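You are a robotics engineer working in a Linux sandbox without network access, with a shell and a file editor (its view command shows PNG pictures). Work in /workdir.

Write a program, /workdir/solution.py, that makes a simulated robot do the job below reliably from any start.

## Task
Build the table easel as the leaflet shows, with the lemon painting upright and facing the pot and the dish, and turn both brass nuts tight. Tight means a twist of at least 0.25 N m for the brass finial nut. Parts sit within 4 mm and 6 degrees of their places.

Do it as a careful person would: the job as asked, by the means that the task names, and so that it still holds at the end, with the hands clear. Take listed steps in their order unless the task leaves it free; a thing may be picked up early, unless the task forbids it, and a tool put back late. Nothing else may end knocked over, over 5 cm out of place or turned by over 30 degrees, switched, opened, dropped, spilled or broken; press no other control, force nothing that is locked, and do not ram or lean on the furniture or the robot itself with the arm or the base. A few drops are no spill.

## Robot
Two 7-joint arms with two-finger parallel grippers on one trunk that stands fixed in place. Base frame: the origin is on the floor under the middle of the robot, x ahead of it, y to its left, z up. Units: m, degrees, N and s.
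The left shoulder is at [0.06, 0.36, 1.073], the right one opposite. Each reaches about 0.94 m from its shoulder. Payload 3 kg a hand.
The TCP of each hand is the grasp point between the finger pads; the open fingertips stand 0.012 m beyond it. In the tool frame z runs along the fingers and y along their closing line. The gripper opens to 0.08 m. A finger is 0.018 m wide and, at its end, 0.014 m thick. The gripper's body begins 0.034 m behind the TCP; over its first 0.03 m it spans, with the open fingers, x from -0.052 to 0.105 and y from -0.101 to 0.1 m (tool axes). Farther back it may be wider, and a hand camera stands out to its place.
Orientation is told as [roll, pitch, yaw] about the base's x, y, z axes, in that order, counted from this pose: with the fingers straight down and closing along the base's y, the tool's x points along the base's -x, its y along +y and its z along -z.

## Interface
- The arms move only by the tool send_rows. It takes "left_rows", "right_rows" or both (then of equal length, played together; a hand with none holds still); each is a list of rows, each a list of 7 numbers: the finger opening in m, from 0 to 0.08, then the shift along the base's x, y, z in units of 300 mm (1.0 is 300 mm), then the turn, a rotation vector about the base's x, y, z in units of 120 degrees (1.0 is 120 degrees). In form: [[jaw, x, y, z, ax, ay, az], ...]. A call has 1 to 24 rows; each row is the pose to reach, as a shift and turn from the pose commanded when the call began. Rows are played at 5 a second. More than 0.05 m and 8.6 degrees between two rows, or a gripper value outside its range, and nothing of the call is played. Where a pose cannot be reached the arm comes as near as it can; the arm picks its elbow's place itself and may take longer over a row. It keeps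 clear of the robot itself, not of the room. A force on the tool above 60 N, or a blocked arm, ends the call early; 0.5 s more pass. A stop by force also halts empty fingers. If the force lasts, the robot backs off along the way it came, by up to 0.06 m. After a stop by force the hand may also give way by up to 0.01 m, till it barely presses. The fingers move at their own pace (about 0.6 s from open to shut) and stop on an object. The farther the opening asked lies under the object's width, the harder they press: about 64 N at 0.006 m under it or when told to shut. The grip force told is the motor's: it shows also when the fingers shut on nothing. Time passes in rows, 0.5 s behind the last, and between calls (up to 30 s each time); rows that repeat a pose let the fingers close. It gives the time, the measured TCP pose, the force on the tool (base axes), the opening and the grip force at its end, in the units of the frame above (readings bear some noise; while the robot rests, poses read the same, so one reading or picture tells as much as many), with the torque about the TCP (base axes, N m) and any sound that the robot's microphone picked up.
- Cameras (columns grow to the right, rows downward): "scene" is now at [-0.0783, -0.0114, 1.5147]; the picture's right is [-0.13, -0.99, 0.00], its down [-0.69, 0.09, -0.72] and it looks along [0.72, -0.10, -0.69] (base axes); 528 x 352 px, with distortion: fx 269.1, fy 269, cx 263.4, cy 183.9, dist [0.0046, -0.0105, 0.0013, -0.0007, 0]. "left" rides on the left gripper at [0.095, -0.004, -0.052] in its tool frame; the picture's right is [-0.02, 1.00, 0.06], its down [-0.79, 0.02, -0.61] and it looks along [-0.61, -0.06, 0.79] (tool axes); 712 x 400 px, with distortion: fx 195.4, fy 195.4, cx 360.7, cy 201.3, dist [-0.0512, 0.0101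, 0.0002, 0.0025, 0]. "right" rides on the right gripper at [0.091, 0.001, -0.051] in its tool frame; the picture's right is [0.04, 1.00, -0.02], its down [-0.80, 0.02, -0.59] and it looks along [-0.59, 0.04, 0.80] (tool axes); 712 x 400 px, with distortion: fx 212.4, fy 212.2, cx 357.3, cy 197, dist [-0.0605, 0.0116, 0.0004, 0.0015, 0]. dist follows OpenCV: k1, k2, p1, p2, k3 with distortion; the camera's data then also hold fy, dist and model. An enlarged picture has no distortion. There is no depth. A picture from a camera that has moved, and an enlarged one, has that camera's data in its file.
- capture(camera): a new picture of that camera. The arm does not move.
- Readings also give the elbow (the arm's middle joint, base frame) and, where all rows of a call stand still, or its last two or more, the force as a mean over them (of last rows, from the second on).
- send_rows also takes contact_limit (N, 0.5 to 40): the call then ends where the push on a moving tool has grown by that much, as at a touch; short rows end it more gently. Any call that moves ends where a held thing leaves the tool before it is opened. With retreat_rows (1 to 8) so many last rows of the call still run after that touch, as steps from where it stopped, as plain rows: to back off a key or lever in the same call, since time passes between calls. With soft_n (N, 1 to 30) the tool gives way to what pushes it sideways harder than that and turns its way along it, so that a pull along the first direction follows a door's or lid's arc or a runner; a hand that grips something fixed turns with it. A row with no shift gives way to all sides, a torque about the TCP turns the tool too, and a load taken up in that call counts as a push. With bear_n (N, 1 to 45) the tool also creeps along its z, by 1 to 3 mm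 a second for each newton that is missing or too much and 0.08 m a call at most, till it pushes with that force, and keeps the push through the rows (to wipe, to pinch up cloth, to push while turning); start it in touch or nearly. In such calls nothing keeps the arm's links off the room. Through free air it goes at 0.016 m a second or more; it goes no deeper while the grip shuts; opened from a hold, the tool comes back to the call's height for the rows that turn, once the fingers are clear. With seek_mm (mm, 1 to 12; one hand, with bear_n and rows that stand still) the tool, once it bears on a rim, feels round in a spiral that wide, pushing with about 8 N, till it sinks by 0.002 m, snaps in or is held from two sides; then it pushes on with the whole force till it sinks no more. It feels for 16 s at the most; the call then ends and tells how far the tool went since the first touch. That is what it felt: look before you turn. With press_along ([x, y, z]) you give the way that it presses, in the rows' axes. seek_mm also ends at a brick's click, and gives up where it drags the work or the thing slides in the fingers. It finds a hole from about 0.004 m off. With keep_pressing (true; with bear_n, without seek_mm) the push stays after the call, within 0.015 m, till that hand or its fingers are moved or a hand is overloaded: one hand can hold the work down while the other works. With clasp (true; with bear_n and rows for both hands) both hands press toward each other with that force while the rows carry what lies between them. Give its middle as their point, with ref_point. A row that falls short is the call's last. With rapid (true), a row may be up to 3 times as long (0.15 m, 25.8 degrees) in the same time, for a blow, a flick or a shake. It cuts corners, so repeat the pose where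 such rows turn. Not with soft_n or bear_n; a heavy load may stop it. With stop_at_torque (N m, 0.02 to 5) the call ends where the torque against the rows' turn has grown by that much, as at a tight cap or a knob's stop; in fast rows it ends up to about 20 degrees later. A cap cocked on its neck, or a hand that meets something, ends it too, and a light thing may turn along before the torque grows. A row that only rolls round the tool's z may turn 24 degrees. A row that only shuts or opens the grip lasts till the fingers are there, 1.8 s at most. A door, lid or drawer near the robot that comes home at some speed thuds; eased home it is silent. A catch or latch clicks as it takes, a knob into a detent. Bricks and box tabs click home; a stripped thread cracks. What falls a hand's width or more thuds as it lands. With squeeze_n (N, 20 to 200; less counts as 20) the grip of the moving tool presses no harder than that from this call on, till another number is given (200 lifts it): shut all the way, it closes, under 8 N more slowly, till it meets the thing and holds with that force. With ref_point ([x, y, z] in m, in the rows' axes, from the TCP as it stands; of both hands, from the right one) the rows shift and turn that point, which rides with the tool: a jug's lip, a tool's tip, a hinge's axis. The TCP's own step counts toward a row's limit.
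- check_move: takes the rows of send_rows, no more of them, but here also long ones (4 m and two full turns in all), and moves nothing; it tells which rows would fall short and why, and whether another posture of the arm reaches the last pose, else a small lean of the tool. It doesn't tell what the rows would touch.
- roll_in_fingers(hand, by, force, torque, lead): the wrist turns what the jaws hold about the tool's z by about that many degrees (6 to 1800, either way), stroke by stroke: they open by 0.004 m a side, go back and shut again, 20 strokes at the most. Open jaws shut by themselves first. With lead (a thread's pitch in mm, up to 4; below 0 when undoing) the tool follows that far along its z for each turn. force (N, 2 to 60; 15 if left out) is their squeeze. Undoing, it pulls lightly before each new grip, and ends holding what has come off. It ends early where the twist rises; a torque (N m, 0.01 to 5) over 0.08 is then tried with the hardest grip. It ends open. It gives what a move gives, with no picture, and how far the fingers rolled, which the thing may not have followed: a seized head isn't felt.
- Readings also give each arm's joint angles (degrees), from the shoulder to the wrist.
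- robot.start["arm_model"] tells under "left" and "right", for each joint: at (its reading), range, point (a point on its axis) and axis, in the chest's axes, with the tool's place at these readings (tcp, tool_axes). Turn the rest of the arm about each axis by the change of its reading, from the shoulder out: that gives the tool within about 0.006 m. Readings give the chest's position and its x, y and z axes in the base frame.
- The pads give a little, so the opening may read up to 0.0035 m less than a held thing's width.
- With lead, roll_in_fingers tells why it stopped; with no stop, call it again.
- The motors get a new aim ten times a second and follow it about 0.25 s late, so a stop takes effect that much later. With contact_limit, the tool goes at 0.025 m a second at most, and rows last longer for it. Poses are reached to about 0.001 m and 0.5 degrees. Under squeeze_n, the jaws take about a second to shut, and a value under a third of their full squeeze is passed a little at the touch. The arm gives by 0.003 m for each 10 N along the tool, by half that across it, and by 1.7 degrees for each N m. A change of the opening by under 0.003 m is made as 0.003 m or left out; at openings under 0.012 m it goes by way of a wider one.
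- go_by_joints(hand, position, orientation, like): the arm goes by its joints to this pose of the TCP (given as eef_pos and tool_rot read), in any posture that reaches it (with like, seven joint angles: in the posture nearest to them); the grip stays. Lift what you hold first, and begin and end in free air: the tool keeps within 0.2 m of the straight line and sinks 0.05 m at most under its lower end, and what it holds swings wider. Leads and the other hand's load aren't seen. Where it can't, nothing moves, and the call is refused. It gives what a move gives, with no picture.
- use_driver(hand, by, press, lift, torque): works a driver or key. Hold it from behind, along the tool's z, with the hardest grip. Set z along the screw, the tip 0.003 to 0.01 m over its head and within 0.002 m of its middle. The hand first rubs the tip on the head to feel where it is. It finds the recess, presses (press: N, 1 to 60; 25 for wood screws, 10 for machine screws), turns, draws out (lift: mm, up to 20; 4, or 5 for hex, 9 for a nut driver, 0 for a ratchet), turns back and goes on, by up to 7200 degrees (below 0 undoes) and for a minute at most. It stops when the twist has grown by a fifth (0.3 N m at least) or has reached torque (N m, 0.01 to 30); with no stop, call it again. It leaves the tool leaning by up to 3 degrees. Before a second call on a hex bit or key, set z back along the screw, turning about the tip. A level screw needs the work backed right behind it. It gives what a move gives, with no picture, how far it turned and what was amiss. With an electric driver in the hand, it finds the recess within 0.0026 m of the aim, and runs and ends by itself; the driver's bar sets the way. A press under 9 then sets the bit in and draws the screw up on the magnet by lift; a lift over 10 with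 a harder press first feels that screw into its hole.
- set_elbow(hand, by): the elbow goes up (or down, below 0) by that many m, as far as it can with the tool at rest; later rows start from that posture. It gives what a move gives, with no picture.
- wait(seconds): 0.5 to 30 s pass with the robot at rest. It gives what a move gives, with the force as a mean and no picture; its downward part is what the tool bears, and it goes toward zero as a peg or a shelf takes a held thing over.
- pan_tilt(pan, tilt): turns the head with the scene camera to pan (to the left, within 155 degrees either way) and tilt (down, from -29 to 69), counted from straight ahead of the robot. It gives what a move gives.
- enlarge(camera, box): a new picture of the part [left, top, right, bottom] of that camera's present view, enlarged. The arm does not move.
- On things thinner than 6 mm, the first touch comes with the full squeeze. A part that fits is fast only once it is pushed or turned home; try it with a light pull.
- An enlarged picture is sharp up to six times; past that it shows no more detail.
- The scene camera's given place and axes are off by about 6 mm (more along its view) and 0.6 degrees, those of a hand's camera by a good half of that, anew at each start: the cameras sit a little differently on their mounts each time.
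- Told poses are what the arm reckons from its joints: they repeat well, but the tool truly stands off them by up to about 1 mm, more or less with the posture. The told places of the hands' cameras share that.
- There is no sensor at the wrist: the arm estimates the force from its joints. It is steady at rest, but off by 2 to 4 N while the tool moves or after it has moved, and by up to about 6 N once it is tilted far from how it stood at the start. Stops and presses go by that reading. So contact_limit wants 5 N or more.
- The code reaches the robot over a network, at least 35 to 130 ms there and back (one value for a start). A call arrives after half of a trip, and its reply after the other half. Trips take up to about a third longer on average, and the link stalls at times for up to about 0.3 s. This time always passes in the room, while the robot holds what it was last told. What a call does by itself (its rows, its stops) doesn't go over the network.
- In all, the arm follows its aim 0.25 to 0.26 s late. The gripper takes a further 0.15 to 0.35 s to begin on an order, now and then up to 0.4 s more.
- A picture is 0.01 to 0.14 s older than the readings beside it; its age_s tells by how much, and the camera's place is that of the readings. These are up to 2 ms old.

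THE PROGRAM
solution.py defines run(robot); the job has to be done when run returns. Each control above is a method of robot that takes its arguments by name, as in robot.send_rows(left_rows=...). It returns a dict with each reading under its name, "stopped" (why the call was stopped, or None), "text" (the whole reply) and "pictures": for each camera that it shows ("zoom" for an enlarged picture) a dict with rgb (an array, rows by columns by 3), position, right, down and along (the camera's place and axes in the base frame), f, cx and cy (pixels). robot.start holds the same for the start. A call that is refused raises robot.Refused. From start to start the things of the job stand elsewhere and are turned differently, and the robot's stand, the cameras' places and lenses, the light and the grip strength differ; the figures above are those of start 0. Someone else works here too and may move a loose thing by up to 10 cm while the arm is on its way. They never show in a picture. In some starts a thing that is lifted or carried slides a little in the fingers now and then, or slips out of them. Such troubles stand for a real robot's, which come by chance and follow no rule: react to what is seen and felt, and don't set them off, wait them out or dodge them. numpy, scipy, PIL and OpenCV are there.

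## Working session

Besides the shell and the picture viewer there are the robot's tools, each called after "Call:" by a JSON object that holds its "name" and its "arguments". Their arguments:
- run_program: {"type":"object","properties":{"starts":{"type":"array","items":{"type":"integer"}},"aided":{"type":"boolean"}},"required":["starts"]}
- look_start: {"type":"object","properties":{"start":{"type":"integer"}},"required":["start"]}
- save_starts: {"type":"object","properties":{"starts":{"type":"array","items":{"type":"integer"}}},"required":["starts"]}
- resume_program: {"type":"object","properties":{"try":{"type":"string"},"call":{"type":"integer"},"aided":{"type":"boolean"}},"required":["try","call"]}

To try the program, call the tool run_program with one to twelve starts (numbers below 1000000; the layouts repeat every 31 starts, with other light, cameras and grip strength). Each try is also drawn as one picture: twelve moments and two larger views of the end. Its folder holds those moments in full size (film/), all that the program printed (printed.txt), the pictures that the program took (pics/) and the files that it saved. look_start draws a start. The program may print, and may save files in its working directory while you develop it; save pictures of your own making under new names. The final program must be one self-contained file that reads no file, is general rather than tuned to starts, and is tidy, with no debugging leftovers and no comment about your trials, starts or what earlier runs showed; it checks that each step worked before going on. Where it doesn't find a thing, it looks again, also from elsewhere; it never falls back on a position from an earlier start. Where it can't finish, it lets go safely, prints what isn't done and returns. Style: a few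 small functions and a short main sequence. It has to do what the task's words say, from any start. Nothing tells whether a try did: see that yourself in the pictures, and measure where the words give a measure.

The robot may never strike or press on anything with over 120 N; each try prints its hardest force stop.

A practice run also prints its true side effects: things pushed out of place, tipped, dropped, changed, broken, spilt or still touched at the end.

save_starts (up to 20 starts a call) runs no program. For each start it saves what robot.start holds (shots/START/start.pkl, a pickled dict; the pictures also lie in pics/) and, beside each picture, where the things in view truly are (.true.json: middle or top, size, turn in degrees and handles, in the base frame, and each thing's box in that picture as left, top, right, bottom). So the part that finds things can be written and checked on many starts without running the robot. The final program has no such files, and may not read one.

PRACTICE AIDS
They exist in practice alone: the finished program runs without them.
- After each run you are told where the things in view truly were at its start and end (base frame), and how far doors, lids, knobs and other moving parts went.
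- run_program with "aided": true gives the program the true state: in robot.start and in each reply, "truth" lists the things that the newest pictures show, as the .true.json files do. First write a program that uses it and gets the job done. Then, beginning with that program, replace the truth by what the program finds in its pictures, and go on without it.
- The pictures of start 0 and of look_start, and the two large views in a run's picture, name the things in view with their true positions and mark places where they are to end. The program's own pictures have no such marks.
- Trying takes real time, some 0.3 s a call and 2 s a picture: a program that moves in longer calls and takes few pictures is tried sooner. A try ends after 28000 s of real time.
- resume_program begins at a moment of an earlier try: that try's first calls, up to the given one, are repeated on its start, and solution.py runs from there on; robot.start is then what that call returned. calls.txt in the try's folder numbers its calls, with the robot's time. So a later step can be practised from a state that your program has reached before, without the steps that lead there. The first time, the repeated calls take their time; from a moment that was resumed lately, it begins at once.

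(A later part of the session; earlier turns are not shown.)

```bash
cd /workdir; cat src/h_bench.py src/i_handle.py
```

```text
# ---------------------------------------------------------------- what is where

AREA = rect(0.62, 1.16, 0.74, 0.02)    # what the arms can reach of the table
HALVES = [rect(0.55, 0.62, 0.75, y) for y in (0.28, -0.26)]
KIT = ['rack', 'painting', 'ledge', 'clamp', 'rail', 'upright', 'upright', 'brace', 'brace',
       'dish', 'pot', 'nut', 'nut', 'peg', 'peg']
IN_RACK = {'upright': (27.5, 33, 5), 'brace': (27.5, -25, 30)}
IN_STAND = 4
HOLDER = {'upright': 'rack', 'brace': 'rack', 'painting': 'stand'}
TOPPLED = {'upright': [X * 90, Y * 90], 'brace': [Y * 90, Y * -90], 'nut': [X * 90], 'pot': [X * 90]}


class Bench:
    """The robot's hands and cameras, and all that is known of the table and the things on it."""

    def __init__(self, robot):
        self.hands = left, right = [Hand(robot, name) for name in ('left', 'right')]
        left.other, right.other = right, left
        robot.pan_tilt(pan=0, tilt=43)
        self.head = Camera(robot, 'scene')
        self.things, self.missing, self.fitted = [], [], {}
        self.level, self.scale = 0.74, 0.965 * MM
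        self.stance = None    # where the base is wanted for the work in hand, and the strain of other places

    def the(self, kind):
        for body in self.things:
            if body.kind == kind:
                return body
        raise Trouble(f'the {kind} is not to be seen')

    def besides(self, *bodies):
        return [body for body in self.things if body not in bodies]

    def easel(self):
        return [self.the('base'), *self.fitted.values()]

    def loose(self):
        return [body for body in self.besides(*self.easel()) if body.kind in KIT and not body.carrier]

    def add(self, body):
        self.things.append(body)
        self.missing.remove(body.kind)
        return body

    def lose(self, *bodies):
        self.things = self.besides(*bodies)
        self.fitted = {step: body for step, body in self.fitted.items() if body not in bodies}
        self.missing += [body.kind for body in bodies]

    def on_table(self, kind, toppled=(0, 0, 0)):
        body = Body(kind, turn(toppled), self.scale)
        return body.copy(shift(*-body.middle()[:2], self.level - body.corners()[:, 2].min()) @ body.pose)

    def level_base(self):
        base = self.the('base')
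        base.pose = upright_at([*base.point()[:2], self.on_table('base').point()[2]], yaw_of(base.pose))

    def way(self, hand, goal):
        return route(hand, goal, self.besides(hand.part))

    def travel(self, hand, goal):
        """Take a hand to a pose; the other one backs off from its home if it is in the way."""
        if apart(hand.aim, goal, 1, 1) < 1:
            return
        legs, other = self.way(hand, goal), hand.other
        if not legs and apart(other.aim, other.home, 5, 5) < 1:
            other.swing(other.retreat)
            legs = self.way(hand, goal)
        if not legs:
            raise hand.trouble(goal, 'there is no clear way')
        hand.follow(legs[0])
        for leg in legs[1:-1]:
            for pose in reversed(leg[::-4]):
                hand.swing(pose)
        hand.settle()
        hand.follow(legs[-1])

    def go_home(self):
        for hand in sorted(self.hands, key=lambda hand: not self.way(hand, hand.home)):
            self.travel(hand, hand.home)
            if not hand.part and hand.jaw < 0.08:
                hand.open(0.08)

    def look(self, camera, points, margin=0.015):
        blinds = [body for hand in self.hands for body in hand.bodies()[:2 if hand.camera is camera else 4]]
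        return camera.zoom(points, margin, blinds)

    def look_round(self):
        """Views of the whole table, more of them each time."""
        def halves(camera):
            return [self.look(camera, np.c_[half, [self.level] * 4], 0) for half in HALVES]

        self.go_home()
        views = halves(self.head)
        yield views
        views = views + [view for hand in self.hands for view in halves(hand.camera)]
        yield views
        for hand in self.hands:
            self.travel(hand, tool_pose([0.7, 0.25 * hand.side, 1.18], -90 * hand.side, X * 10 * hand.side))
            views = views + halves(hand.camera)
            self.travel(hand, hand.home)
        yield views


def guesses(bench, kind, views):
    """Where a thing may be, batch by batch: in the rack, then on the table, base or rack, standing or toppled."""
    if kind in IN_RACK and 'rack' not in bench.missing:
        seats = [bench.the('rack').frame(*np.multiply(IN_RACK[kind], [x, y, 1])) for x in (-1, 1) for y in (-1, 1)]
        yield [Body(kind, seat @ turn(Z * angle), bench.scale) for seat in seats for angle in (0, 180)]
    shelves = [body.corners() for body in bench.things if body.kind in ('base', 'rack')]
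    for toppled in (0 * Z, *TOPPLED.get(kind, ())):
        model = bench.on_table(kind, toppled)
        yield candidates(model.copy(model.frame(0, 0, IN_STAND * (kind == 'painting'))), views, AREA, 300)
        for shelf in shelves:
            yield candidates(model.copy(shift(0, 0, shelf[:, 2].max() - bench.level) @ model.pose), views, shelf[:, :2], 20)


def has_room(bench, body):
    """Whether a thing could be there without running into another one."""
    solid = [other for other in bench.things if other.kind not in ('leaflet', HOLDER.get(body.kind))]
    return clear([body], solid, -2 * MM) and all(np.linalg.norm(body.middle() - other.middle()) > 0.015 for other in solid)


def best_guess(bench, kind, views):
    """The first guess that the views bear out surely, or else the best one; and how well they do."""
    best = None, 0
    for batch in guesses(bench, kind, views):
        possible = filter(partial(has_room, bench), batch)
        for _ in range(3):
            best = max(best, best_of(list(itertools.islice(possible, 8)), views, bench.things), key=lambda each: each[1])
            if best[1] > SURE:
                return best
    return best


def find(bench, kind, views):
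    """Add a missing thing where the views show it."""
    body, share = best_guess(bench, kind, views)
    if share > SEEN:
        if kind == 'upright':
            orient_upright(body, views, bench.things)
        if kind == 'painting':
            bench.things = [thing for thing in bench.things if thing.kind != 'stand']
            orient_painting(body, views, bench.things)
            bench.things.append(Body('stand', body.frame(0, 0, -IN_STAND), bench.scale))
        bench.add(body)


def find_base(bench, views):
    """Find the base in each view, and from that the kit's scale, the table's height and how the cameras sit."""
    model, from_head = bench.on_table('base'), [view for view in views if view.camera is bench.head]
    base, _ = best_of(candidates(model, from_head, AREA, 8, 3), from_head, (), [12, 12, 40], 2)
    for view in views:
        register(view, base.doubt(16, [0.3, 0.3, 1]))
    refine([base.doubt(30, [0, 0, 2])], [view for view in views if agreement(base, [view]) > 0.7], (), True)
    for view in views:
        view.pose = view.told @ view.camera.mount
    if agreement(base, views) < 0.7:
        raise Trouble('the base is not to be seen')
    bench.things, bench.scale, bench.level = [base], base.scale, base.corners()[:, 2].min()


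def find_room(bench, views):
    """Find the table by its near right corner, and the leaflet by its foot."""
    model = Body('table', shift(0, 0, bench.level), MM)
    ahead = [body for body in candidates(model, views, rect(0.3, 0.5, 0.5, -0.42), 40, 3) if body.pose[0, 0] > 0.9]
    table, _ = best_of(ahead[:4], views, (), [3, 3, 0], 1)
    leaflet = candidates(Body('leaflet', model.pose, MM), views, rect(0.2, 0.5, *table.point(460, 600)[:2]), 1, 2)[0]
    leaflet.pose = leaflet.pose @ turn(Z * (0 if leaflet.pose[0, 1] > 0 else 180))
    bench.things += [table, leaflet]


def free_spots(bench, near, radius, avoid):
    """Bare places on the table for a thing of this radius, the roomy and near ones first."""
    spots = np.array([(x, y, bench.level) for x in np.arange(0.48, 0.82, 0.02) for y in np.arange(-0.5, 0.5, 0.02)])
    spots = spots[bench.the('table').local(spots)[:, :2].min(1) * MM > radius + 0.015]
    hulls = [cv2.convexHull(body.corners()[:, :2].astype(np.float32)) for body in avoid if body.kind != 'table']
    room = np.array([min(-cv2.pointPolygonTest(hull, spot[:2], True) for hull in hulls) for spot in spots]) - radius
    merit = np.minimum(room, 0.05) - 0.1 * np.linalg.norm(spots - near, axis=1) - 0.1 * spots[:, 0]
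    chosen = []
    for index in np.argsort(-merit):
        if room[index] > 0.008 and all(np.linalg.norm(spots[index] - spot) > 0.07 for spot in chosen):
            chosen.append(spots[index])
    return chosen


def over_bare_table(bench):
    """A hand, and a pose that it can take just over a bare place on the table."""
    for spot in free_spots(bench, np.array([0.55, 0, bench.level]), 0.02, bench.things):
        hand, site = bench.hands[int(spot[1] < 0)], Site(shift(*spot), bench.things)
        for heading in range(0, -180, -30):
            pose = tool_pose(spot + 0.03 * Z, heading * hand.side)
            if site.allows(hand, pose, 0.06, 0.015) and bench.way(hand, pose):
                return hand, pose
    raise Trouble('there is no bare place on the table')


def touch_table(bench):
    """The table's height, as the shut fingertips feel it."""
    hand, above = over_bare_table(bench)
    hand.jaw = 0
    bench.travel(hand, above)
    if not hand.feel(shift(0, 0, -0.045) @ above):
        raise Trouble('the table is not to be felt')
    level = at(hand.pose, TIP * Z)[2]
    hand.move(above @ BACK)
    return level


def survey(bench):
    """Find everything, and settle the heights and the cameras' mounts."""
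    bench.go_home()
    for hand in bench.hands:
        hand.seat_camera()
    *_, views = bench.look_round()
    find_base(bench, views)
    find_room(bench, views)
    bench.missing = list(KIT)
    for kind in KIT:
        find(bench, kind, views)
    rise = touch_table(bench) - bench.level
    bench.level += rise
    for each in (*views, *bench.things):
        each.pose = shift(0, 0, rise) @ each.pose
    parts = [bench.the('base').doubt([3, 3, 0], [0, 0, 2]), *(standing(body, 3) for body in bench.loose())]
    refine(parts, views, bench.things, True, (5, 3, 2))
    bench.scale = parts[0].scale


def still_there(bench, body, views):
    """Whether a thing shows where it was, or surely right beside that."""
    if agreement(body, views, bench.things) > SEEN:
        return True
    near, share = best_of([body.copy()], views, bench.besides(body), [2.5, 2.5, 0])
    if share > SURE:
        body.pose = near.pose
    return share > SURE


def review(bench):
    """Look over the table, and search from more sides for what is missing or no longer where it was."""
    base = bench.the('base')
    for views in bench.look_round():
        search(base.doubt([3, 3, 0], [0, 0, 1]), views, bench.things)
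        refine([base], views, bench.things)
        gone = [body for body in (base, *bench.loose()) if not still_there(bench, body, views)]
        if not gone and not bench.missing:
            return
    if base in gone:
        base.pose = best_of([base.copy(), *candidates(base, views, AREA, 8, 2)], views, (), [4, 4, 0])[0].pose
        gone.remove(base)
    bench.lose(*gone)
    for kind in sorted(bench.missing, key=KIT.index):
        find(bench, kind, views)
# ---------------------------------------------------------------- handling parts

SMALL = ('peg', 'nut', 'pot', 'dish')


def place(things, poses):
    for thing, pose in zip(things, poses):
        thing.pose = pose


def measure(bench, bodies, views, least=GLIMPSED):
    """Fit the bodies to the views within their doubts; where that fits poorly, by one camera first or farther afield."""
    by_camera = [list(group) for _, group in itertools.groupby(views, lambda view: view.camera)]
    plans = [(views, 1), *((group, 1) for group in by_camera if group != views), (views, 2), (views, 3)]
    for body in bodies:
        movable = [body, *views]
        start, fits = [each.pose for each in movable], []
        for guides, leeway in plans:
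            place(movable, start)
            search(body, guides, bench.things, leeway)
            refine([body], views, bench.things, radii=(6, 4, 3))
            fits.append((agreement(body, views, bench.things) - 0.04 * leeway, [each.pose for each in movable]))
            if fits[-1][0] > CRISP:
                break
        place(movable, max(fits, key=lambda each: each[0])[1])
    refine(bodies, views, bench.things, radii=(4, 3, 2))
    for body in bodies:
        if agreement(body, views, bench.things) < least:
            raise Trouble(f'the {body.kind} is not where it should be')


def held(hand, slack=1.0):
    """The hand's part, doubted by as much as it may have slid between the pads."""
    return hand.part.doubt(np.multiply([3, 1, 3.5], slack), np.multiply([0.4, 3, 0.4], slack), at(hand.pose), hand.pose)


def widest_jaw(bench, hand, tool, part):
    """The opening that leaves the fingers as much room toward the part as toward its neighbours."""
    width = width_of(part, inv(part.pose) @ tool)
    for room in (0.01, 0.007, 0.005, 0.003):
        if clear(hand.bodies(tool, width + 3 * room)[:2], bench.besides(part), HAIR):
            return min(width + 2 * room, 0.08)
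    return width + 0.004


def close_in(hand, part, grip):
    """Bring the open fingers round a part and shut them; where there is little to grip, go down to touch first."""
    tool = part.pose @ grip
    if hand.feel(tool) and apart(hand.pose, tool, 3, 3) > 1:
        raise hand.trouble(tool, f'the fingers met something on their way to the {part.kind}')
    if part.kind in ('base', 'peg'):
        hand.feel(shift(0, 0, -0.008) @ tool, 6, 1)
        hand.ease_up()
    hand.shut_on(part, width_of(part, grip))


def take(bench, hand, part, grip):
    """Look at a part again from close by, and shut the fingers on it."""
    bench.travel(hand.other, hand.other.home)
    hand.jaw = 0.08
    bench.travel(hand, part.pose @ grip @ BACK)
    measure(bench, [standing(part, [4, 4, 0])], [bench.look(hand.camera, part.corners(), 0.025)], SEEN)
    tool = part.pose @ grip
    hand.jaw = widest_jaw(bench, hand, tool, part)
    hand.follow(between(hand.aim, tool @ BACK, 10, 5) + [tool @ BACK] * 3)
    close_in(hand, part, grip)


def lift(bench, part, hold):
    """Take a part up; the pads centre it between them."""
    hand, part.pose = hold.hand, hold.pose
    take(bench, hand, part, hold.grip)
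    hand.move(LIFT @ hand.aim, 4)
    part.offset = shift(0, -at(inv(hand.pose), part.middle())[1]) @ part.offset


def let_go(bench, hand, away=np.eye(4)):
    hand.ease_up()
    hand.open(widest_jaw(bench, hand, hand.pose, hand.part) if hand.part else hand.width + 0.008)
    hand.move(away @ hand.aim @ BACK, 8)


def set_down(bench, hand, pose):
    """Stand the held part on the table."""
    part = hand.part
    bench.travel(hand, LIFT @ pose @ hand.grip)
    measure(bench, [held(hand)], [bench.look(camera, part.corners(), 0.025) for camera in (hand.camera, bench.head)], 0)
    hand.move(shift(0, 0, 0.02) @ pose @ hand.grip)
    if not hand.feel(shift(0, 0, -0.015) @ pose @ hand.grip) or part.point()[2] > pose[2, 3] + 0.012:
        hand.move(LIFT @ hand.aim)
        raise Trouble(f'the {part.kind} did not meet the table')
    part.pose = shift(0, 0, pose[2, 3] - part.point()[2]) @ part.pose
    let_go(bench, hand)


def bare_sites(bench, part, near, avoid=()):
    """Places on the table where a part can stand, or lie if it has toppled: for each spot, in each direction."""
    table = bench.the('table')
    avoid = [*bench.besides(part, table), *avoid]
    for attitude in [0 * Z] + TOPPLED.get(part.kind, []) * int(part.toppled):
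        model = bench.on_table(part.kind, attitude)
        radius = min(np.linalg.norm(model.corners()[:, :2], axis=1).max(), 0.05)
        for x, y, _ in free_spots(bench, near, radius, avoid)[:12]:
            turned = [model.copy(upright_at([x, y, 0], yaw) @ model.pose) for yaw in ROUND]
            yield [Site(body.pose, bench.besides(part), ALIKE[part.kind]) for body in turned
                   if clear([body], avoid, 0.005) and table.local(body.corners())[:, :2].min() > 0]


def park(bench, hand):
    """Stand the held part on the table, wherever its grip allows."""
    bench.travel(hand.other, hand.other.home)
    for sites in bare_sites(bench, hand.part, at(hand.pose)):
        for site in sorted(sites, key=lambda site: hand.strain(site.poses[0] @ hand.grip)):
            tool = site.poses[0] @ hand.grip
            if site.allows(hand, shift(0, 0, 0.003) @ tool, hand.width, 6 * MM) and bench.way(hand, LIFT @ tool):
                return set_down(bench, hand, site.poses[0])
    raise Trouble(f'there is no room to put the {hand.part.kind} down')


def site_of(bench, part):
    return Site(part.pose, bench.besides(part), ALIKE[part.kind])


def righting_hold(bench, part, grips, site):
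    """A hold in which a part that lies at the site can be stood up there."""
    standing_there = shift(*at(site.poses[0], part.shape.middle * part.scale)[:2]) @ bench.on_table(part.kind).pose
    return best_hold(bench.hands, part, grips, site, Site(standing_there, site.obstacles, ROUND))


def put_aside(bench, part, near, avoid=(), next_hold=None):
    """Move a part to a bare place on the table, turned so that it is easy to take up again; tell if that can be done."""
    source, grips = site_of(bench, part), grips_of(part)
    if part.toppled:
        next_hold = partial(righting_hold, bench, part, grips)
    for sites in bare_sites(bench, part, near, avoid):
        plans = []
        for number, site in enumerate(sites):
            now = best_hold(bench.hands, part, grips, site, source)
            later = next_hold(site) if now and next_hold else now
            if later:
                plans.append((now.cost + later.cost, number, now, site.poses[0]))
        if plans:
            _, _, hold, pose = min(plans)
            lift(bench, part, hold)
            set_down(bench, hold.hand, pose)
            return True
    return False


def clear_lane(bench, lane, parts):
    for part in parts:
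        if not clear(lane, [part], 0.009) and not put_aside(bench, part, part.point(), lane):
            raise Trouble(f'the {part.kind} is in the way, and no hand can take it')


def lane_to(bench, obstacles, serves):
    """The base, step by step, on a clear way to an easy stance that serves, near the one that is wanted."""
    base, table, (goal, strain) = bench.the('base'), bench.the('table'), bench.stance
    offsets = itertools.product(np.arange(-2, 6) * 0.015, np.arange(-10, 13) * 0.015, range(-40, 25, 8))
    ends = [(np.linalg.norm([2 * x, y, 0.003 * angle]), moved(goal, np.array([x, y, 0, 0, 0, angle]))) for x, y, angle in offsets]
    shares = np.linspace(0, 1, 19)[1:]
    for _, end in sorted(ends, key=lambda each: each[0] + 0.05 * strain(each[1])):
        step = step_to(base.pose, end) * [1, 1, 0, 0, 0, 1]
        there = base.copy(moved(base.pose, step))
        if table.local(at(end))[0] > 65 and clear([there], obstacles, 0.007) and serves(there.pose):
            for timing in itertools.product((shares, (2 * shares).clip(0, 1), (2 * shares - 1).clip(0)), repeat=3):
                lane = [base.copy(moved(base.pose, step * [x, y, 0, 0, 0, angle])) for x, y, angle in zip(*timing)]
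                if clear(lane, obstacles, 0.004):
                    return lane
    raise Trouble('there is no room to slide the base')


def slide_base(bench, serves=lambda stance: True):
    """Clear a lane, and slide the base along it by the wood between its recesses."""
    base = bench.the('base')
    small = [body for body in bench.loose() if body.kind in SMALL and easy_hold(bench, body, bench.besides(body))]
    lane = lane_to(bench, bench.besides(bench.the('table'), bench.the('leaflet'), *bench.easel(), *small), serves)
    path = [body.pose for body in lane]
    clear_lane(bench, lane, small)
    around = bench.besides(*bench.easel())
    hold = best_hold(bench.hands, base, grips_of(base), site_of(bench, base), Site(path[-1], around))
    if not hold:
        raise Trouble('no hand can take the base')
    _, hand, grip, _ = hold
    take(bench, hand, base, grip)
    level = [hand.aim, *(moved(hand.aim, step_to(hand.aim, pose @ grip) * [1, 1, 0, 0, 0, 1]) for pose in path)]
    stops = [level[0], *(UNWEIGHT @ pose for pose in level), shift(0, 0, 1.5 * MM) @ level[-1]]
    hand.follow([pose for a, b in zip(stops, stops[1:]) for pose in between(a, b, 6, 2)], contact_limit=25)
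    let_go(bench, hand)
    bench.level_base()
    review(bench)
    if apart(base.pose, path[-1], 10, 5) > 1:
        raise Trouble('the base did not follow the hand')


def easy_hold(bench, part, obstacles, lean=60):
    site = Site(part.pose, obstacles)
    grips = grips_of(part, lambda grip: tilt_of(part.pose @ grip @ DOWN) < lean)
    return best_hold(bench.hands, part, grips, site, site)


def unhem(bench, part):
    """Move a neighbour away from a part that no hand can take."""
    neighbours = [body for body in bench.loose() if body is not part and body.kind in GRIPS and body.nears(part, 0.08)]
    if not any(put_aside(bench, body, body.point(), [body.copy()]) for body in sorted(neighbours, key=part.clearance)):
        raise Trouble(f'no hand can take the {part.kind} as it lies')


def pull_rack(bench):
    """Draw the rack a little nearer by one of the braces in it."""
    rack = bench.the('rack')
    inside = [body for body in bench.loose() if body.kind in IN_RACK and body.nears(rack, 0)]
    for brace in (body for body in inside if body.kind == 'brace'):
        site = site_of(bench, brace)
        hold = best_hold(bench.hands, brace, grips_of(brace), site, site)
        if hold:
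            _, hand, grip, _ = hold
            pull = shift(*unit((hand.shoulder - rack.point()) * [1, 1, 0]) * 0.035)
            clear_lane(bench, [rack.copy(pull @ rack.pose)], [body for body in bench.loose() if body not in (rack, *inside)])
            take(bench, hand, brace, grip)
            hand.move(pull @ hand.aim, 3, contact_limit=15)
            let_go(bench, hand)
            for body in {rack, *inside} - {brace}:
                body.pose = pull @ body.pose
            return
```

```bash
cd /workdir; cat src/j_joint.py src/k_main.py
```

```text
# ---------------------------------------------------------------- joining parts

ENDS = [(-SPAN, 0, 0), (SPAN, 0, 0)]
# For each kind: its mate, its place on the mate as it enters, its way in and how deep (mm),
# where it waits before that, and the spots on it that the cameras watch.
JOINTS = {
    'upright': ('base', (SPAN, ROW, 0), -Z, 21, (0, 0, 20), [(0, 0, 0), (0, 0, 130)]),
    'brace': ('base', (SPAN, SLOT, 10), -Z, 10, (0, 7, 15), [(0, 0, 0)]),
    'peg': ('upright', (0, -34.5, PEG_LEVEL + 0.3), Y, 26.5, (0, -12, -14), [(0, 26, 0)]),
    'ledge': ('upright', (0, 0, POST), -Z, 118, (0, -55, 32), ENDS),
    'painting': ('ledge', (0, 0, 16), -Z, 11, (0, 0, 135), [(-50, 0, 0), (50, 0, 0)]),
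    'clamp': ('upright', (0, 0, POST), -Z, 30, (0, -45, 32), ENDS),
    'rail': ('upright', (0, 0, 218), -Z, 23, (0, -38, 10), ENDS),
    'nut': ('upright', (0, 0, 218), -Z, 10, (0, 0, 12), [(0, 0, 0)]),
    'dish': ('base', (*RECESS['dish'], 0), -Z, 5, (0, 0, 15), [(0, 0, 0)]),
    'pot': ('base', (*RECESS['pot'], 0), -Z, 5, (0, 0, 20), [(0, 0, 10)]),
}
FIRST_GO = {'peg': 11, 'ledge': 30, 'nut': 4}    # how deep the hand that brings these takes them
TIGHT, AMPLE = 0.3, 0.55                         # a nut's twist as read (N m): the least accepted, and the aim
PUSH = 48                                        # on a peg (N), at most
BRINK = -2.5                                     # the depth at which a part is lined up
DITHER = np.array([(0, 0), (0, 0.6), (0, -0.6), (0, 0), (0.6, 0), (-0.6, 0), (0.7, 0.7), (-0.7, -0.7), (0.7, -0.7), (-0.7, 0.7)])


class Joint:
    """The place of one part on the easel, reckoned from the parts that take it."""

    def __init__(self, bench, kind, side):
        mate, place, self.way, self.depth, self.wait, self.spots = JOINTS[kind]
        self.kind, self.scale, self.first_go = kind, bench.scale, FIRST_GO.get(kind, self.depth)
        self.side, self.place = side, np.multiply(place, [side or 1, 1, 1])
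        only = {'peg': side < 0, 'ledge': 0, 'nut': side > 0}
        self.hands = [bench.hands[only[kind]]] if kind in only else bench.hands
        self.mates = [bench.the('base')] if mate == 'base' else [
            body for (its_kind, its_side), body in sorted(bench.fitted.items()) if its_kind == mate and side in (0, its_side)]

    def pose(self, depth=0.0, offset=(0, 0, 0)):
        points = [mate.point(*self.place) for mate in self.mates]
        along = points[1] - points[0] if len(points) > 1 else self.mates[0].pose[:3, 0]
        mouth = upright_at(np.mean(points, 0), np.degrees(np.arctan2(along[1], along[0])))
        return mouth @ shift(*(self.way * depth + offset) * self.scale)

    def along(self, depth):
        return self.pose(depth) @ inv(self.pose())

    def depth_of(self, part):
        return at(inv(self.pose()) @ part.pose) @ self.way / self.scale

    def holds(self, part):
        return -2.5 < self.depth_of(part) - self.depth < 5

    def site(self, obstacles):
        inside = self.pose(self.first_go)
        return Site(inside, obstacles, way=self.pose(0, self.wait) @ inv(inside))

    def suits(self, grip):
        """A nut is held from straight above, and the ledge so that its right end stays free."""
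        if self.kind == 'ledge':
            return grip[0, 0] < 0 and at(grip, -0.08 * Z)[0] < 0.005 and at(grip, -FLANGE * Z)[0] < -0.025
        return self.kind != 'nut' or grip[2, 2] < -0.999


def has_access(bench, joint, part):
    """Whether a part can be taken and set in a joint, as the easel stands."""
    seat, others = joint.site(bench.besides(part)), [body for body in bench.loose() if body is not part]
    pushes = [pusher(joint, joint.depth), pusher(joint, 0) @ BACK] if joint.kind == 'peg' else []
    return bool(all(clear(joint.hands[0].bodies(pose, 0), others, 0.003) for pose in pushes)
                and best_hold(joint.hands, part, grips_of(part, joint.suits), seat, seat)
                and easy_hold(bench, part, seat.obstacles))


def make_room(bench, joint, parts):
    """Slide the easel a little past where one of the parts can be both taken and set in."""
    def gives_access(stance):
        base.pose = stance
        verdict = any(has_access(bench, joint, part) for part in parts)
        base.pose = now
        return verdict

    base = bench.the('base')
    now = base.pose
    slide_base(bench, lambda stance: all(map(gives_access, [now, *between(now, stance, 8, 2)][-2:])))


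def within_reach(bench, joint):
    """The loose parts that can be taken and set in a joint; if need be, other things are moved for that."""
    for _ in range(4):
        parts = sorted((body for body in bench.loose() if body.kind == joint.kind), key=lambda body: (body.toppled, body.point()[0]))
        parts = [part for part in parts if np.linalg.norm(part.point() - at(joint.pose(joint.depth))) < 0.03] or parts
        if not parts:
            raise Trouble(f'no {joint.kind} is to be seen')
        racked = [part for part in parts if part.kind == 'upright' and not part.toppled]
        if not all(easy_hold(bench, part, bench.besides(*parts, *bench.easel()), 47) for part in racked):
            pull_rack(bench)
        ready = [part for part in parts if has_access(bench, joint, part)]
        if ready:
            return ready
        if any(easy_hold(bench, part, bench.besides(part, *bench.easel())) for part in parts):
            make_room(bench, joint, parts)
        else:
            unhem(bench, parts[0])
    raise Trouble(f'there is no room to fit the {joint.kind}')


def fetch(bench, joint):
    """Lift a part in a grip in which it can be set in; where there is none, or only an awkward one, stand it elsewhere first."""
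    parts = within_reach(bench, joint)
    for limit in (8, 10, np.inf, np.inf, np.inf):
        hold_at = {part: partial(best_hold, joint.hands, part, grips_of(part, joint.suits), joint.site(bench.besides(part)),
                                 limit=limit) for part in parts}
        for part in parts:
            hold = hold_at[part](site_of(bench, part))
            if hold:
                lift(bench, part, hold)
                return hold.hand
        if not any(put_aside(bench, part, at(joint.pose()), next_hold=hold_at[part]) for part in parts) and np.isinf(limit):
            break
    raise Trouble(f'no grip on the {joint.kind} serves')


def post_observer(bench, hand, joint):
    """Bring the free hand's camera to where it sees the joint from another side than the working hand's."""
    free, mouth, inside = hand.other, joint.pose(), joint.pose(joint.first_go)
    spots = at(mouth, np.multiply(joint.spots, joint.scale))
    probes = np.vstack([spots + 0.012 * axis for axis in (X, -X, Y, -Y, Z)])
    arm = [body for tool in (hand.pose, mouth @ hand.grip, inside @ hand.grip, mouth @ hand.grip @ BACK)
           for body in hand.bodies(tool)]
    blinds = arm[4:8] + bench.besides(hand.part, bench.the('base'), *joint.mates)
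    own = unit(hand.pose[:3, 1] * [1, 1, 0])
    options = []
    for heading, pitch, distance in itertools.product(range(-150, 151, 15), (22, 32, 45), (0.26, 0.32, 0.39)):
        towards = turn(Z * heading)
        eye = spots.mean(0) - at(towards @ turn(Y * pitch), X * distance)
        hidden = np.any([body.hides(eye, probes, 0) for body in blinds], axis=0).mean()
        for lean in (10, 25):
            pose = tool_pose(eye, heading, at(towards, -Y * lean)) @ shift(*-at(free.camera.offset))
            cost = 5 * hidden - 2 * (towards[:3, 0] @ own) ** 2 + 4 * distance + pitch / 60 + 0.4 * free.strain(pose)
            options.append((cost, pose))
    for cost, pose in sorted(options, key=lambda option: option[0]):
        bodies = free.bodies(pose, 0.08)
        if (np.isfinite(cost) and free.wrist(pose)[0][0] > 0.2 and clear(bodies, arm, 0.05)
                and clear(bodies, bench.things, 0.025) and bench.way(free, pose)):
            free.jaw = 0.08
            return bench.travel(free, pose)
    return bench.travel(free, free.home)


def square_up(bench, but=None):
    """Put the model of the base on the table, and those of the fitted parts in their places on it."""
    bench.level_base()
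    for step, part in bench.fitted.items():
        if part is not but:
            joint = Joint(bench, *step)
            part.ride_on(bench.the('base'))
            part.pose = joint.pose(joint.depth)


def sight(bench, part, joint, lean=0.02):
    """Measure a part, the easel and the uprights' lean from both hands; tell how much of the part shows."""
    base, spots = bench.the('base'), np.multiply(joint.spots, joint.scale)
    square_up(bench, part)
    ends = np.stack([at(part.pose, spots), at(joint.pose(max(joint.depth_of(part), 0)), spots)], 1)
    views = [bench.look(hand.camera, both, 0.04) for hand in bench.hands for both in ends]
    measure(bench, [base.doubt([2, 2, 0.6], [0, 0, 0.5]), part], views)
    share = max(agreement(part, [view], bench.things) for view in views)
    if base not in joint.mates:
        measure(bench, [mate.doubt(0.1, [lean, lean, 0.1]) for mate in joint.mates], views, 0)
    return share


def line_up(hand, joint, offset):
    """Bring the held part right before its place, allowing for what the arm falls short by."""
    target, tips = joint.pose(BRINK, offset), np.multiply(joint.spots, [1, 1, 0]) * joint.scale
    misses = [np.zeros(6)]
    for _ in range(5):
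        goal = moved(target @ hand.grip, np.mean(misses, 0))
        run_up = joint.along(BRINK) @ goal
        hand.follow(between(hand.aim, run_up, 8, 3) + between(run_up, goal, 2, 2))
        misses.append(step_to(hand.pose, goal))
        across = np.cross(at(target, tips) - at(hand.part.pose, tips), target[:3, :3] @ joint.way)
        if np.linalg.norm(across, axis=1).max() < 0.4 * MM:
            return


def advance(hand, joint, depth, newtons):
    """Take the part along its way to this depth, or till it bears; tell how deep it is."""
    hand.feel(joint.along(depth - joint.depth_of(hand.part)) @ hand.aim, newtons)
    if apart(hand.aim, hand.pose, 2, 1) > 1:
        hand.play([hand.pose] * 2)
    return joint.depth_of(hand.part)


def lend_hand(bench, hand, part, grips, poses):
    """The free hand takes hold of a part of the easel, as far as it can be from the working hand in these poses."""
    free, arm = hand.other, [body for pose in poses for body in hand.bodies(pose)]
    site = Site(part.pose, bench.besides(part), way=np.eye(4))

    def cost(grip):
        tool = part.pose @ grip
        if not site.allows(free, tool, width_of(part, grip), 6 * MM):
            return np.inf
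        gap = min(min(a.clearance(b), b.clearance(a)) for a in free.bodies(tool, 0.07) for b in arm)
        return free.strain(tool) - 200 * min(gap, 0.035)

    grip = min(grips, key=cost)
    if not cost(grip) < 3:
        raise Trouble(f'the {free.name} hand cannot hold the {part.kind}')
    free.jaw = widest_jaw(bench, free, part.pose @ grip, part)
    bench.travel(free, part.pose @ grip @ BACK)
    close_in(free, part, grip)
    part.ride_on(None)
    return free


def hold_down(bench, hand, joint):
    """The free hand presses the upright that is to take a peg down on to the table."""
    upright = joint.mates[0]
    poses = [pusher(joint, joint.depth)] + ([joint.pose(joint.first_go) @ hand.grip] if hand.part else [])
    free = lend_hand(bench, hand, upright, grips_of(upright)[0], poses)
    for _ in range(3):
        if free.force[2] < 33:
            free.play([free.aim] * 5, bear_n=40, keep_pressing=True, press_along=[0, 0, -1])


def aim(bench, hand, joint):
    """Measure the held part where it leaves the view of its place free, and bring it before that place."""
    beside = np.minimum(joint.wait, 38)
    for offset in (beside * abs(joint.way), beside)[int(joint.depth_of(hand.part) < -8):]:
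        hand.move(joint.pose(0, offset) @ hand.grip)
    if hand.other.part:
        let_go(bench, hand.other)
        post_observer(bench, hand, joint)
    sight(bench, held(hand, 0.6), joint)
    if joint.kind == 'peg':
        hold_down(bench, hand, joint)
        sight(bench, held(hand, 0.05), joint, 0.4)
    hand.move(joint.pose(beside @ joint.way) @ hand.grip)


def try_in(hand, joint, count):
    """Try the part in its opening, and tell how deep it gets; a peg feels round for its hole."""
    if joint.kind != 'peg':
        return advance(hand, joint, joint.first_go + 6 * (joint.kind != 'ledge'), 7 + count / 2)
    hand.play([hand.aim] * 3, bear_n=16, seek_mm=1.5 + count % 2, press_along=joint.pose()[:3, 1].tolist())
    depth = joint.depth_of(hand.part)
    if depth < 3 or apart(hand.part.pose, joint.pose(depth), 2.7, 10) > 1:
        return 0
    return advance(hand, joint, max(joint.first_go + 8, depth), 26)


def draw_back(hand, joint):
    hand.move(joint.along(2 * BRINK - joint.depth_of(hand.part)) @ hand.aim, 4)


def entry_depth(hand, joint):
    """The depth that shows that a part has entered; a nut is first touched on its stud's end beside its hole."""
    if joint.kind != 'nut':
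        return 5 if joint.kind == 'peg' else 0.8 * joint.first_go - 1.5
    line_up(hand, joint, 5 * Y)
    on_top = try_in(hand, joint, 0)
    draw_back(hand, joint)
    return on_top + 1.4


def set_in(bench, hand, joint):
    """Bring the held part to its place and slide it in, trying round about if it meets the rim."""
    part = hand.part
    bench.travel(hand, joint.pose(0, joint.wait) @ hand.grip)
    post_observer(bench, hand, joint)
    measure(bench, [held(hand)], [bench.look(each.camera, part.corners(), 0.025) for each in bench.hands])
    for count, offset in enumerate(DITHER @ np.array([X, np.cross(X, joint.way)])):
        if count % 3 == 0 or joint.kind == 'peg':
            aim(bench, hand, joint)
            enough = entry_depth(hand, joint)
        line_up(hand, joint, offset)
        if try_in(hand, joint, count) > enough:
            return
        draw_back(hand, joint)
    hand.move(joint.pose(joint.way @ joint.wait) @ hand.grip, 8)
    raise Trouble(f'the {joint.kind} does not go in')


def pusher(joint, depth, offset=0):
    """The pose in which the shut fingertips touch the end of a peg that is this deep in its hole."""
    return joint.pose(depth - 22, 1.3 * Z + offset) @ turn(Z * 90) @ turn(Y * -35) @ DOWN @ shift(0.008, 0, -0.01)


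def press_in(hand, joint):
    """Push a peg step by step till its shoulder bears, steering the fingertips back into line as the arm gives."""
    way, friction = joint.pose()[:3, 1], 25
    for _ in range(30):
        depth, force = (at(hand.pose) - at(pusher(joint, 0))) @ way / joint.scale, -way @ hand.force
        if depth < joint.depth - 2:
            friction = max(friction, force)
        if force > min(friction + 6, PUSH) or depth > joint.depth + 8:
            return
        hand.follow([moved(hand.aim, step_to(hand.pose, pusher(joint, depth + 3)))] * 2)


def push_home(bench, joint, peg):
    """Let go of a peg that has entered its hole, set the fingertips against its drooping end, and push it in."""
    hand = joint.hands[0]
    if hand.part is peg:
        let_go(bench, hand, joint.along(min(joint.first_go - joint.depth_of(peg), 0)))
    else:
        bench.travel(hand, pusher(joint, 0) @ BACK)
        hold_down(bench, hand, joint)
    measure(bench, [peg.doubt(1, [3, 1, 2], peg.point(0, 20))], [bench.look(hand.camera, peg.corners())])
    droop = at(inv(joint.pose()), peg.point(0, -22)) * [1, 0, 1] / joint.scale
    start = pusher(joint, 0, droop)
    hand.open(0)
    for pose, pace in ((start @ BACK, 15), (start, 8), (pusher(joint, joint.depth_of(peg), droop), 3)):
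        hand.move(pose, pace)
    press_in(hand, joint)
    hand.move(start, 4)
    hand.move(start @ BACK)


def take_end(bench, hand, beam):
    """The free hand takes a beam by the end on its side, outside the uprights."""
    end = shift(*np.array([hand.side * (beam.shape.corners[:, 0].max() - 6), 0, 13]) * beam.scale)
    grips = [end @ turn(Z * 90 * (1 + hand.side)) @ turn(Y * -lean) @ DOWN for lean in (48, 52)]
    return lend_hand(bench, hand, beam, grips, [hand.pose])


def hand_down(bench, joint, ledge):
    """The free hand takes the ledge over and lowers it on to the pegs."""
    if joint.holds(ledge):
        return
    hand = joint.hands[0]
    free = take_end(bench, hand, ledge)
    if hand.part:
        let_go(bench, hand)
    ledge.ride_on(free)
    bench.travel(hand, hand.home)
    for newtons in (7, 12):
        if advance(free, joint, joint.depth + 6, newtons) > joint.depth - 3:
            break


def tighten(hand, nut, heading):
    """Grip a seated nut at this heading and turn it till the twist is ample or the pads slip; tell the greatest twist."""
    hand.open(0.034)
    hand.follow(stretch(coordinates(hand, hand.aim), np.r_[at(hand.aim), heading, 0, 0, 0], 5))
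    slack, twists = hand.torque[2], [0]
    hand.shut_on(nut, width_of(nut, DOWN))
    while len(twists) < 22 and twists[-1] < AMPLE:
        hand.follow([hand.aim @ turn(Z * 4)])
        twists.append(hand.torque[2] - slack)
    hand.follow([hand.pose] * 2)
    return max(twists)


def screw_tight(bench, joint, nut):
    """Run a nut down its stud and tighten it, while the free hand keeps the easel from turning."""
    hand = joint.hands[0]
    if not hand.part:
        site = Site(nut.pose, bench.besides(nut, *joint.mates))
        hold = best_hold([hand], nut, grips_of(nut, joint.suits), site, site)
        if not hold:
            raise Trouble('no hand can take the nut on its stud')
        take(bench, hand, nut, hold.grip)
    heading = coordinates(hand, hand.aim)[3]
    take_end(bench, hand, bench.fitted['clamp', 0])
    for _ in range(4):
        if hand.note(hand.robot.roll_in_fingers(hand=hand.name, by=1800, force=15, lead=1.0)):
            break
    twists = [tighten(hand, nut, heading)]
    while twists[-1] < AMPLE and len(twists) < 3:
        twists.append(tighten(hand, nut, heading))
    if max(twists) < TIGHT:
        raise Trouble('a nut does not get tight')


FINISHES = {'peg': push_home, 'ledge': hand_down, 'nut': screw_tight}


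def shows_up(bench, part, joint, play=0):
    """Whether the cameras show the part about its place, or up to so many mm short of it."""
    part.ride_on(bench.the('base'))
    part.pose = joint.pose(joint.depth - play / 2)
    try:
        share = sight(bench, part.doubt(1.5 + abs(joint.way) * play / 3, 0.7), joint)
    except Trouble:
        share = 0
    part.ride_on(None)
    return share > SEEN and apart(part.pose, joint.pose(joint.depth_of(part)), 3 + bool(play), 5) < 1


def sits(bench, part, joint):
    """Whether the part is seen right in its place, from where the hands are or else from their homes."""
    if shows_up(bench, part, joint) and joint.holds(part):
        return True
    review(bench)
    return shows_up(bench, part, joint) and joint.holds(part)


def entered(bench, joint):
    """The part that is in the joint already, from an earlier go or because it slipped into it; or None."""
    step = joint.kind, joint.side
    if step not in bench.fitted and joint.kind in bench.missing:
        bench.fitted[step] = bench.add(bench.on_table(joint.kind))
    part = bench.fitted.get(step)
    if part and not shows_up(bench, part, joint, joint.depth - joint.first_go + 3):
        bench.lose(part)
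        review(bench)
    return bench.fitted.get(step)


def fit(bench, kind, side):
    """Fetch a part, join it to the easel, and see that it sits in its place; after a mishap, go on from there."""
    joint = Joint(bench, kind, side)
    part = begun = entered(bench, joint)
    if not begun:
        hand = fetch(bench, joint)
        set_in(bench, hand, joint)
        part = bench.fitted[kind, side] = hand.part
    if kind in FINISHES:
        FINISHES[kind](bench, joint, part)
    for hand in bench.hands:
        if hand.part:
            let_go(bench, hand)
    if not sits(bench, part, joint):
        if begun and kind not in FINISHES:
            del bench.fitted[kind, side]
        raise Trouble(f'the {kind} does not sit in its place')
    square_up(bench)
# ---------------------------------------------------------------- the job

FRAME = [('upright', -1), ('upright', 1), ('brace', -1), ('brace', 1)]
MOUNT = [('peg', -1), ('peg', 1), ('ledge', 0), ('painting', 0), ('clamp', 0), ('rail', 0), ('nut', -1), ('nut', 1)]
WARE = [('dish', 0), ('pot', 0)]
TRIES = 4
TURNED = upright_at([0.62, -0.04, 0.765], -135)    # the base with its back in reach of the right hand
FACING = upright_at([0.64, -0.02, 0.765], -103)    # the base facing the robot, in reach of both hands


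def brace_strain(hand, stance):
    """How hard it is for the hand to lean in from behind the base, as the braces need it."""
    behind = turn(Z * 270) @ turn(Y * -25) @ DOWN @ BACK
    return max(hand.strain(stance @ shift(side * SPAN * MM, 0.075, 0.02) @ behind) for side in (-1, 1))


def facing_strain(stance):
    """How hard it is for both hands to work on the easel at once."""
    return abs(wrap(yaw_of(stance) - yaw_of(FACING))) / 12


def free_hands(bench):
    """After a mishap: let go of the easel and draw back, whichever hand can first, and stand what is carried on the table."""
    for hand in bench.hands * 2:
        if hand.part and hand.part not in bench.easel() and hand.width < EMPTY:
            bench.lose(hand.part)
            hand.open(0)
        if (not hand.part or hand.part in bench.easel()) and not clear(hand.bodies(), bench.things, 0.01):
            with suppress(Trouble):
                let_go(bench, hand)
    square_up(bench)
    for hand in bench.hands:
        if hand.part:
            park(bench, hand)


def attempt(bench, step, *details):
    """Do a step; where it fails, clear the hands, look over the table and try again."""
    for count in range(TRIES):
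        try:
            if count:
                free_hands(bench)
            if step is not survey:
                review(bench)
            return step(bench, *details)
        except Trouble as trouble:
            reason = trouble
    raise reason


def run(robot):
    bench, to_do = Bench(robot), FRAME + MOUNT + WARE
    try:
        attempt(bench, survey)
        stances = (TURNED, partial(brace_strain, bench.hands[1])), (FACING, facing_strain), (bench.the('base').pose, lambda stance: 0)
        for stance, steps in zip(stances, (FRAME, MOUNT, WARE)):
            bench.stance = stance
            attempt(bench, slide_base)
            for step in steps:
                attempt(bench, fit, *step)
                to_do.remove(step)
    except Trouble as trouble:
        print(f'Stopped: {trouble}. Not done:', ', '.join(kind for kind, _ in to_do))
    with suppress(Trouble):
        attempt(bench, free_hands)
```

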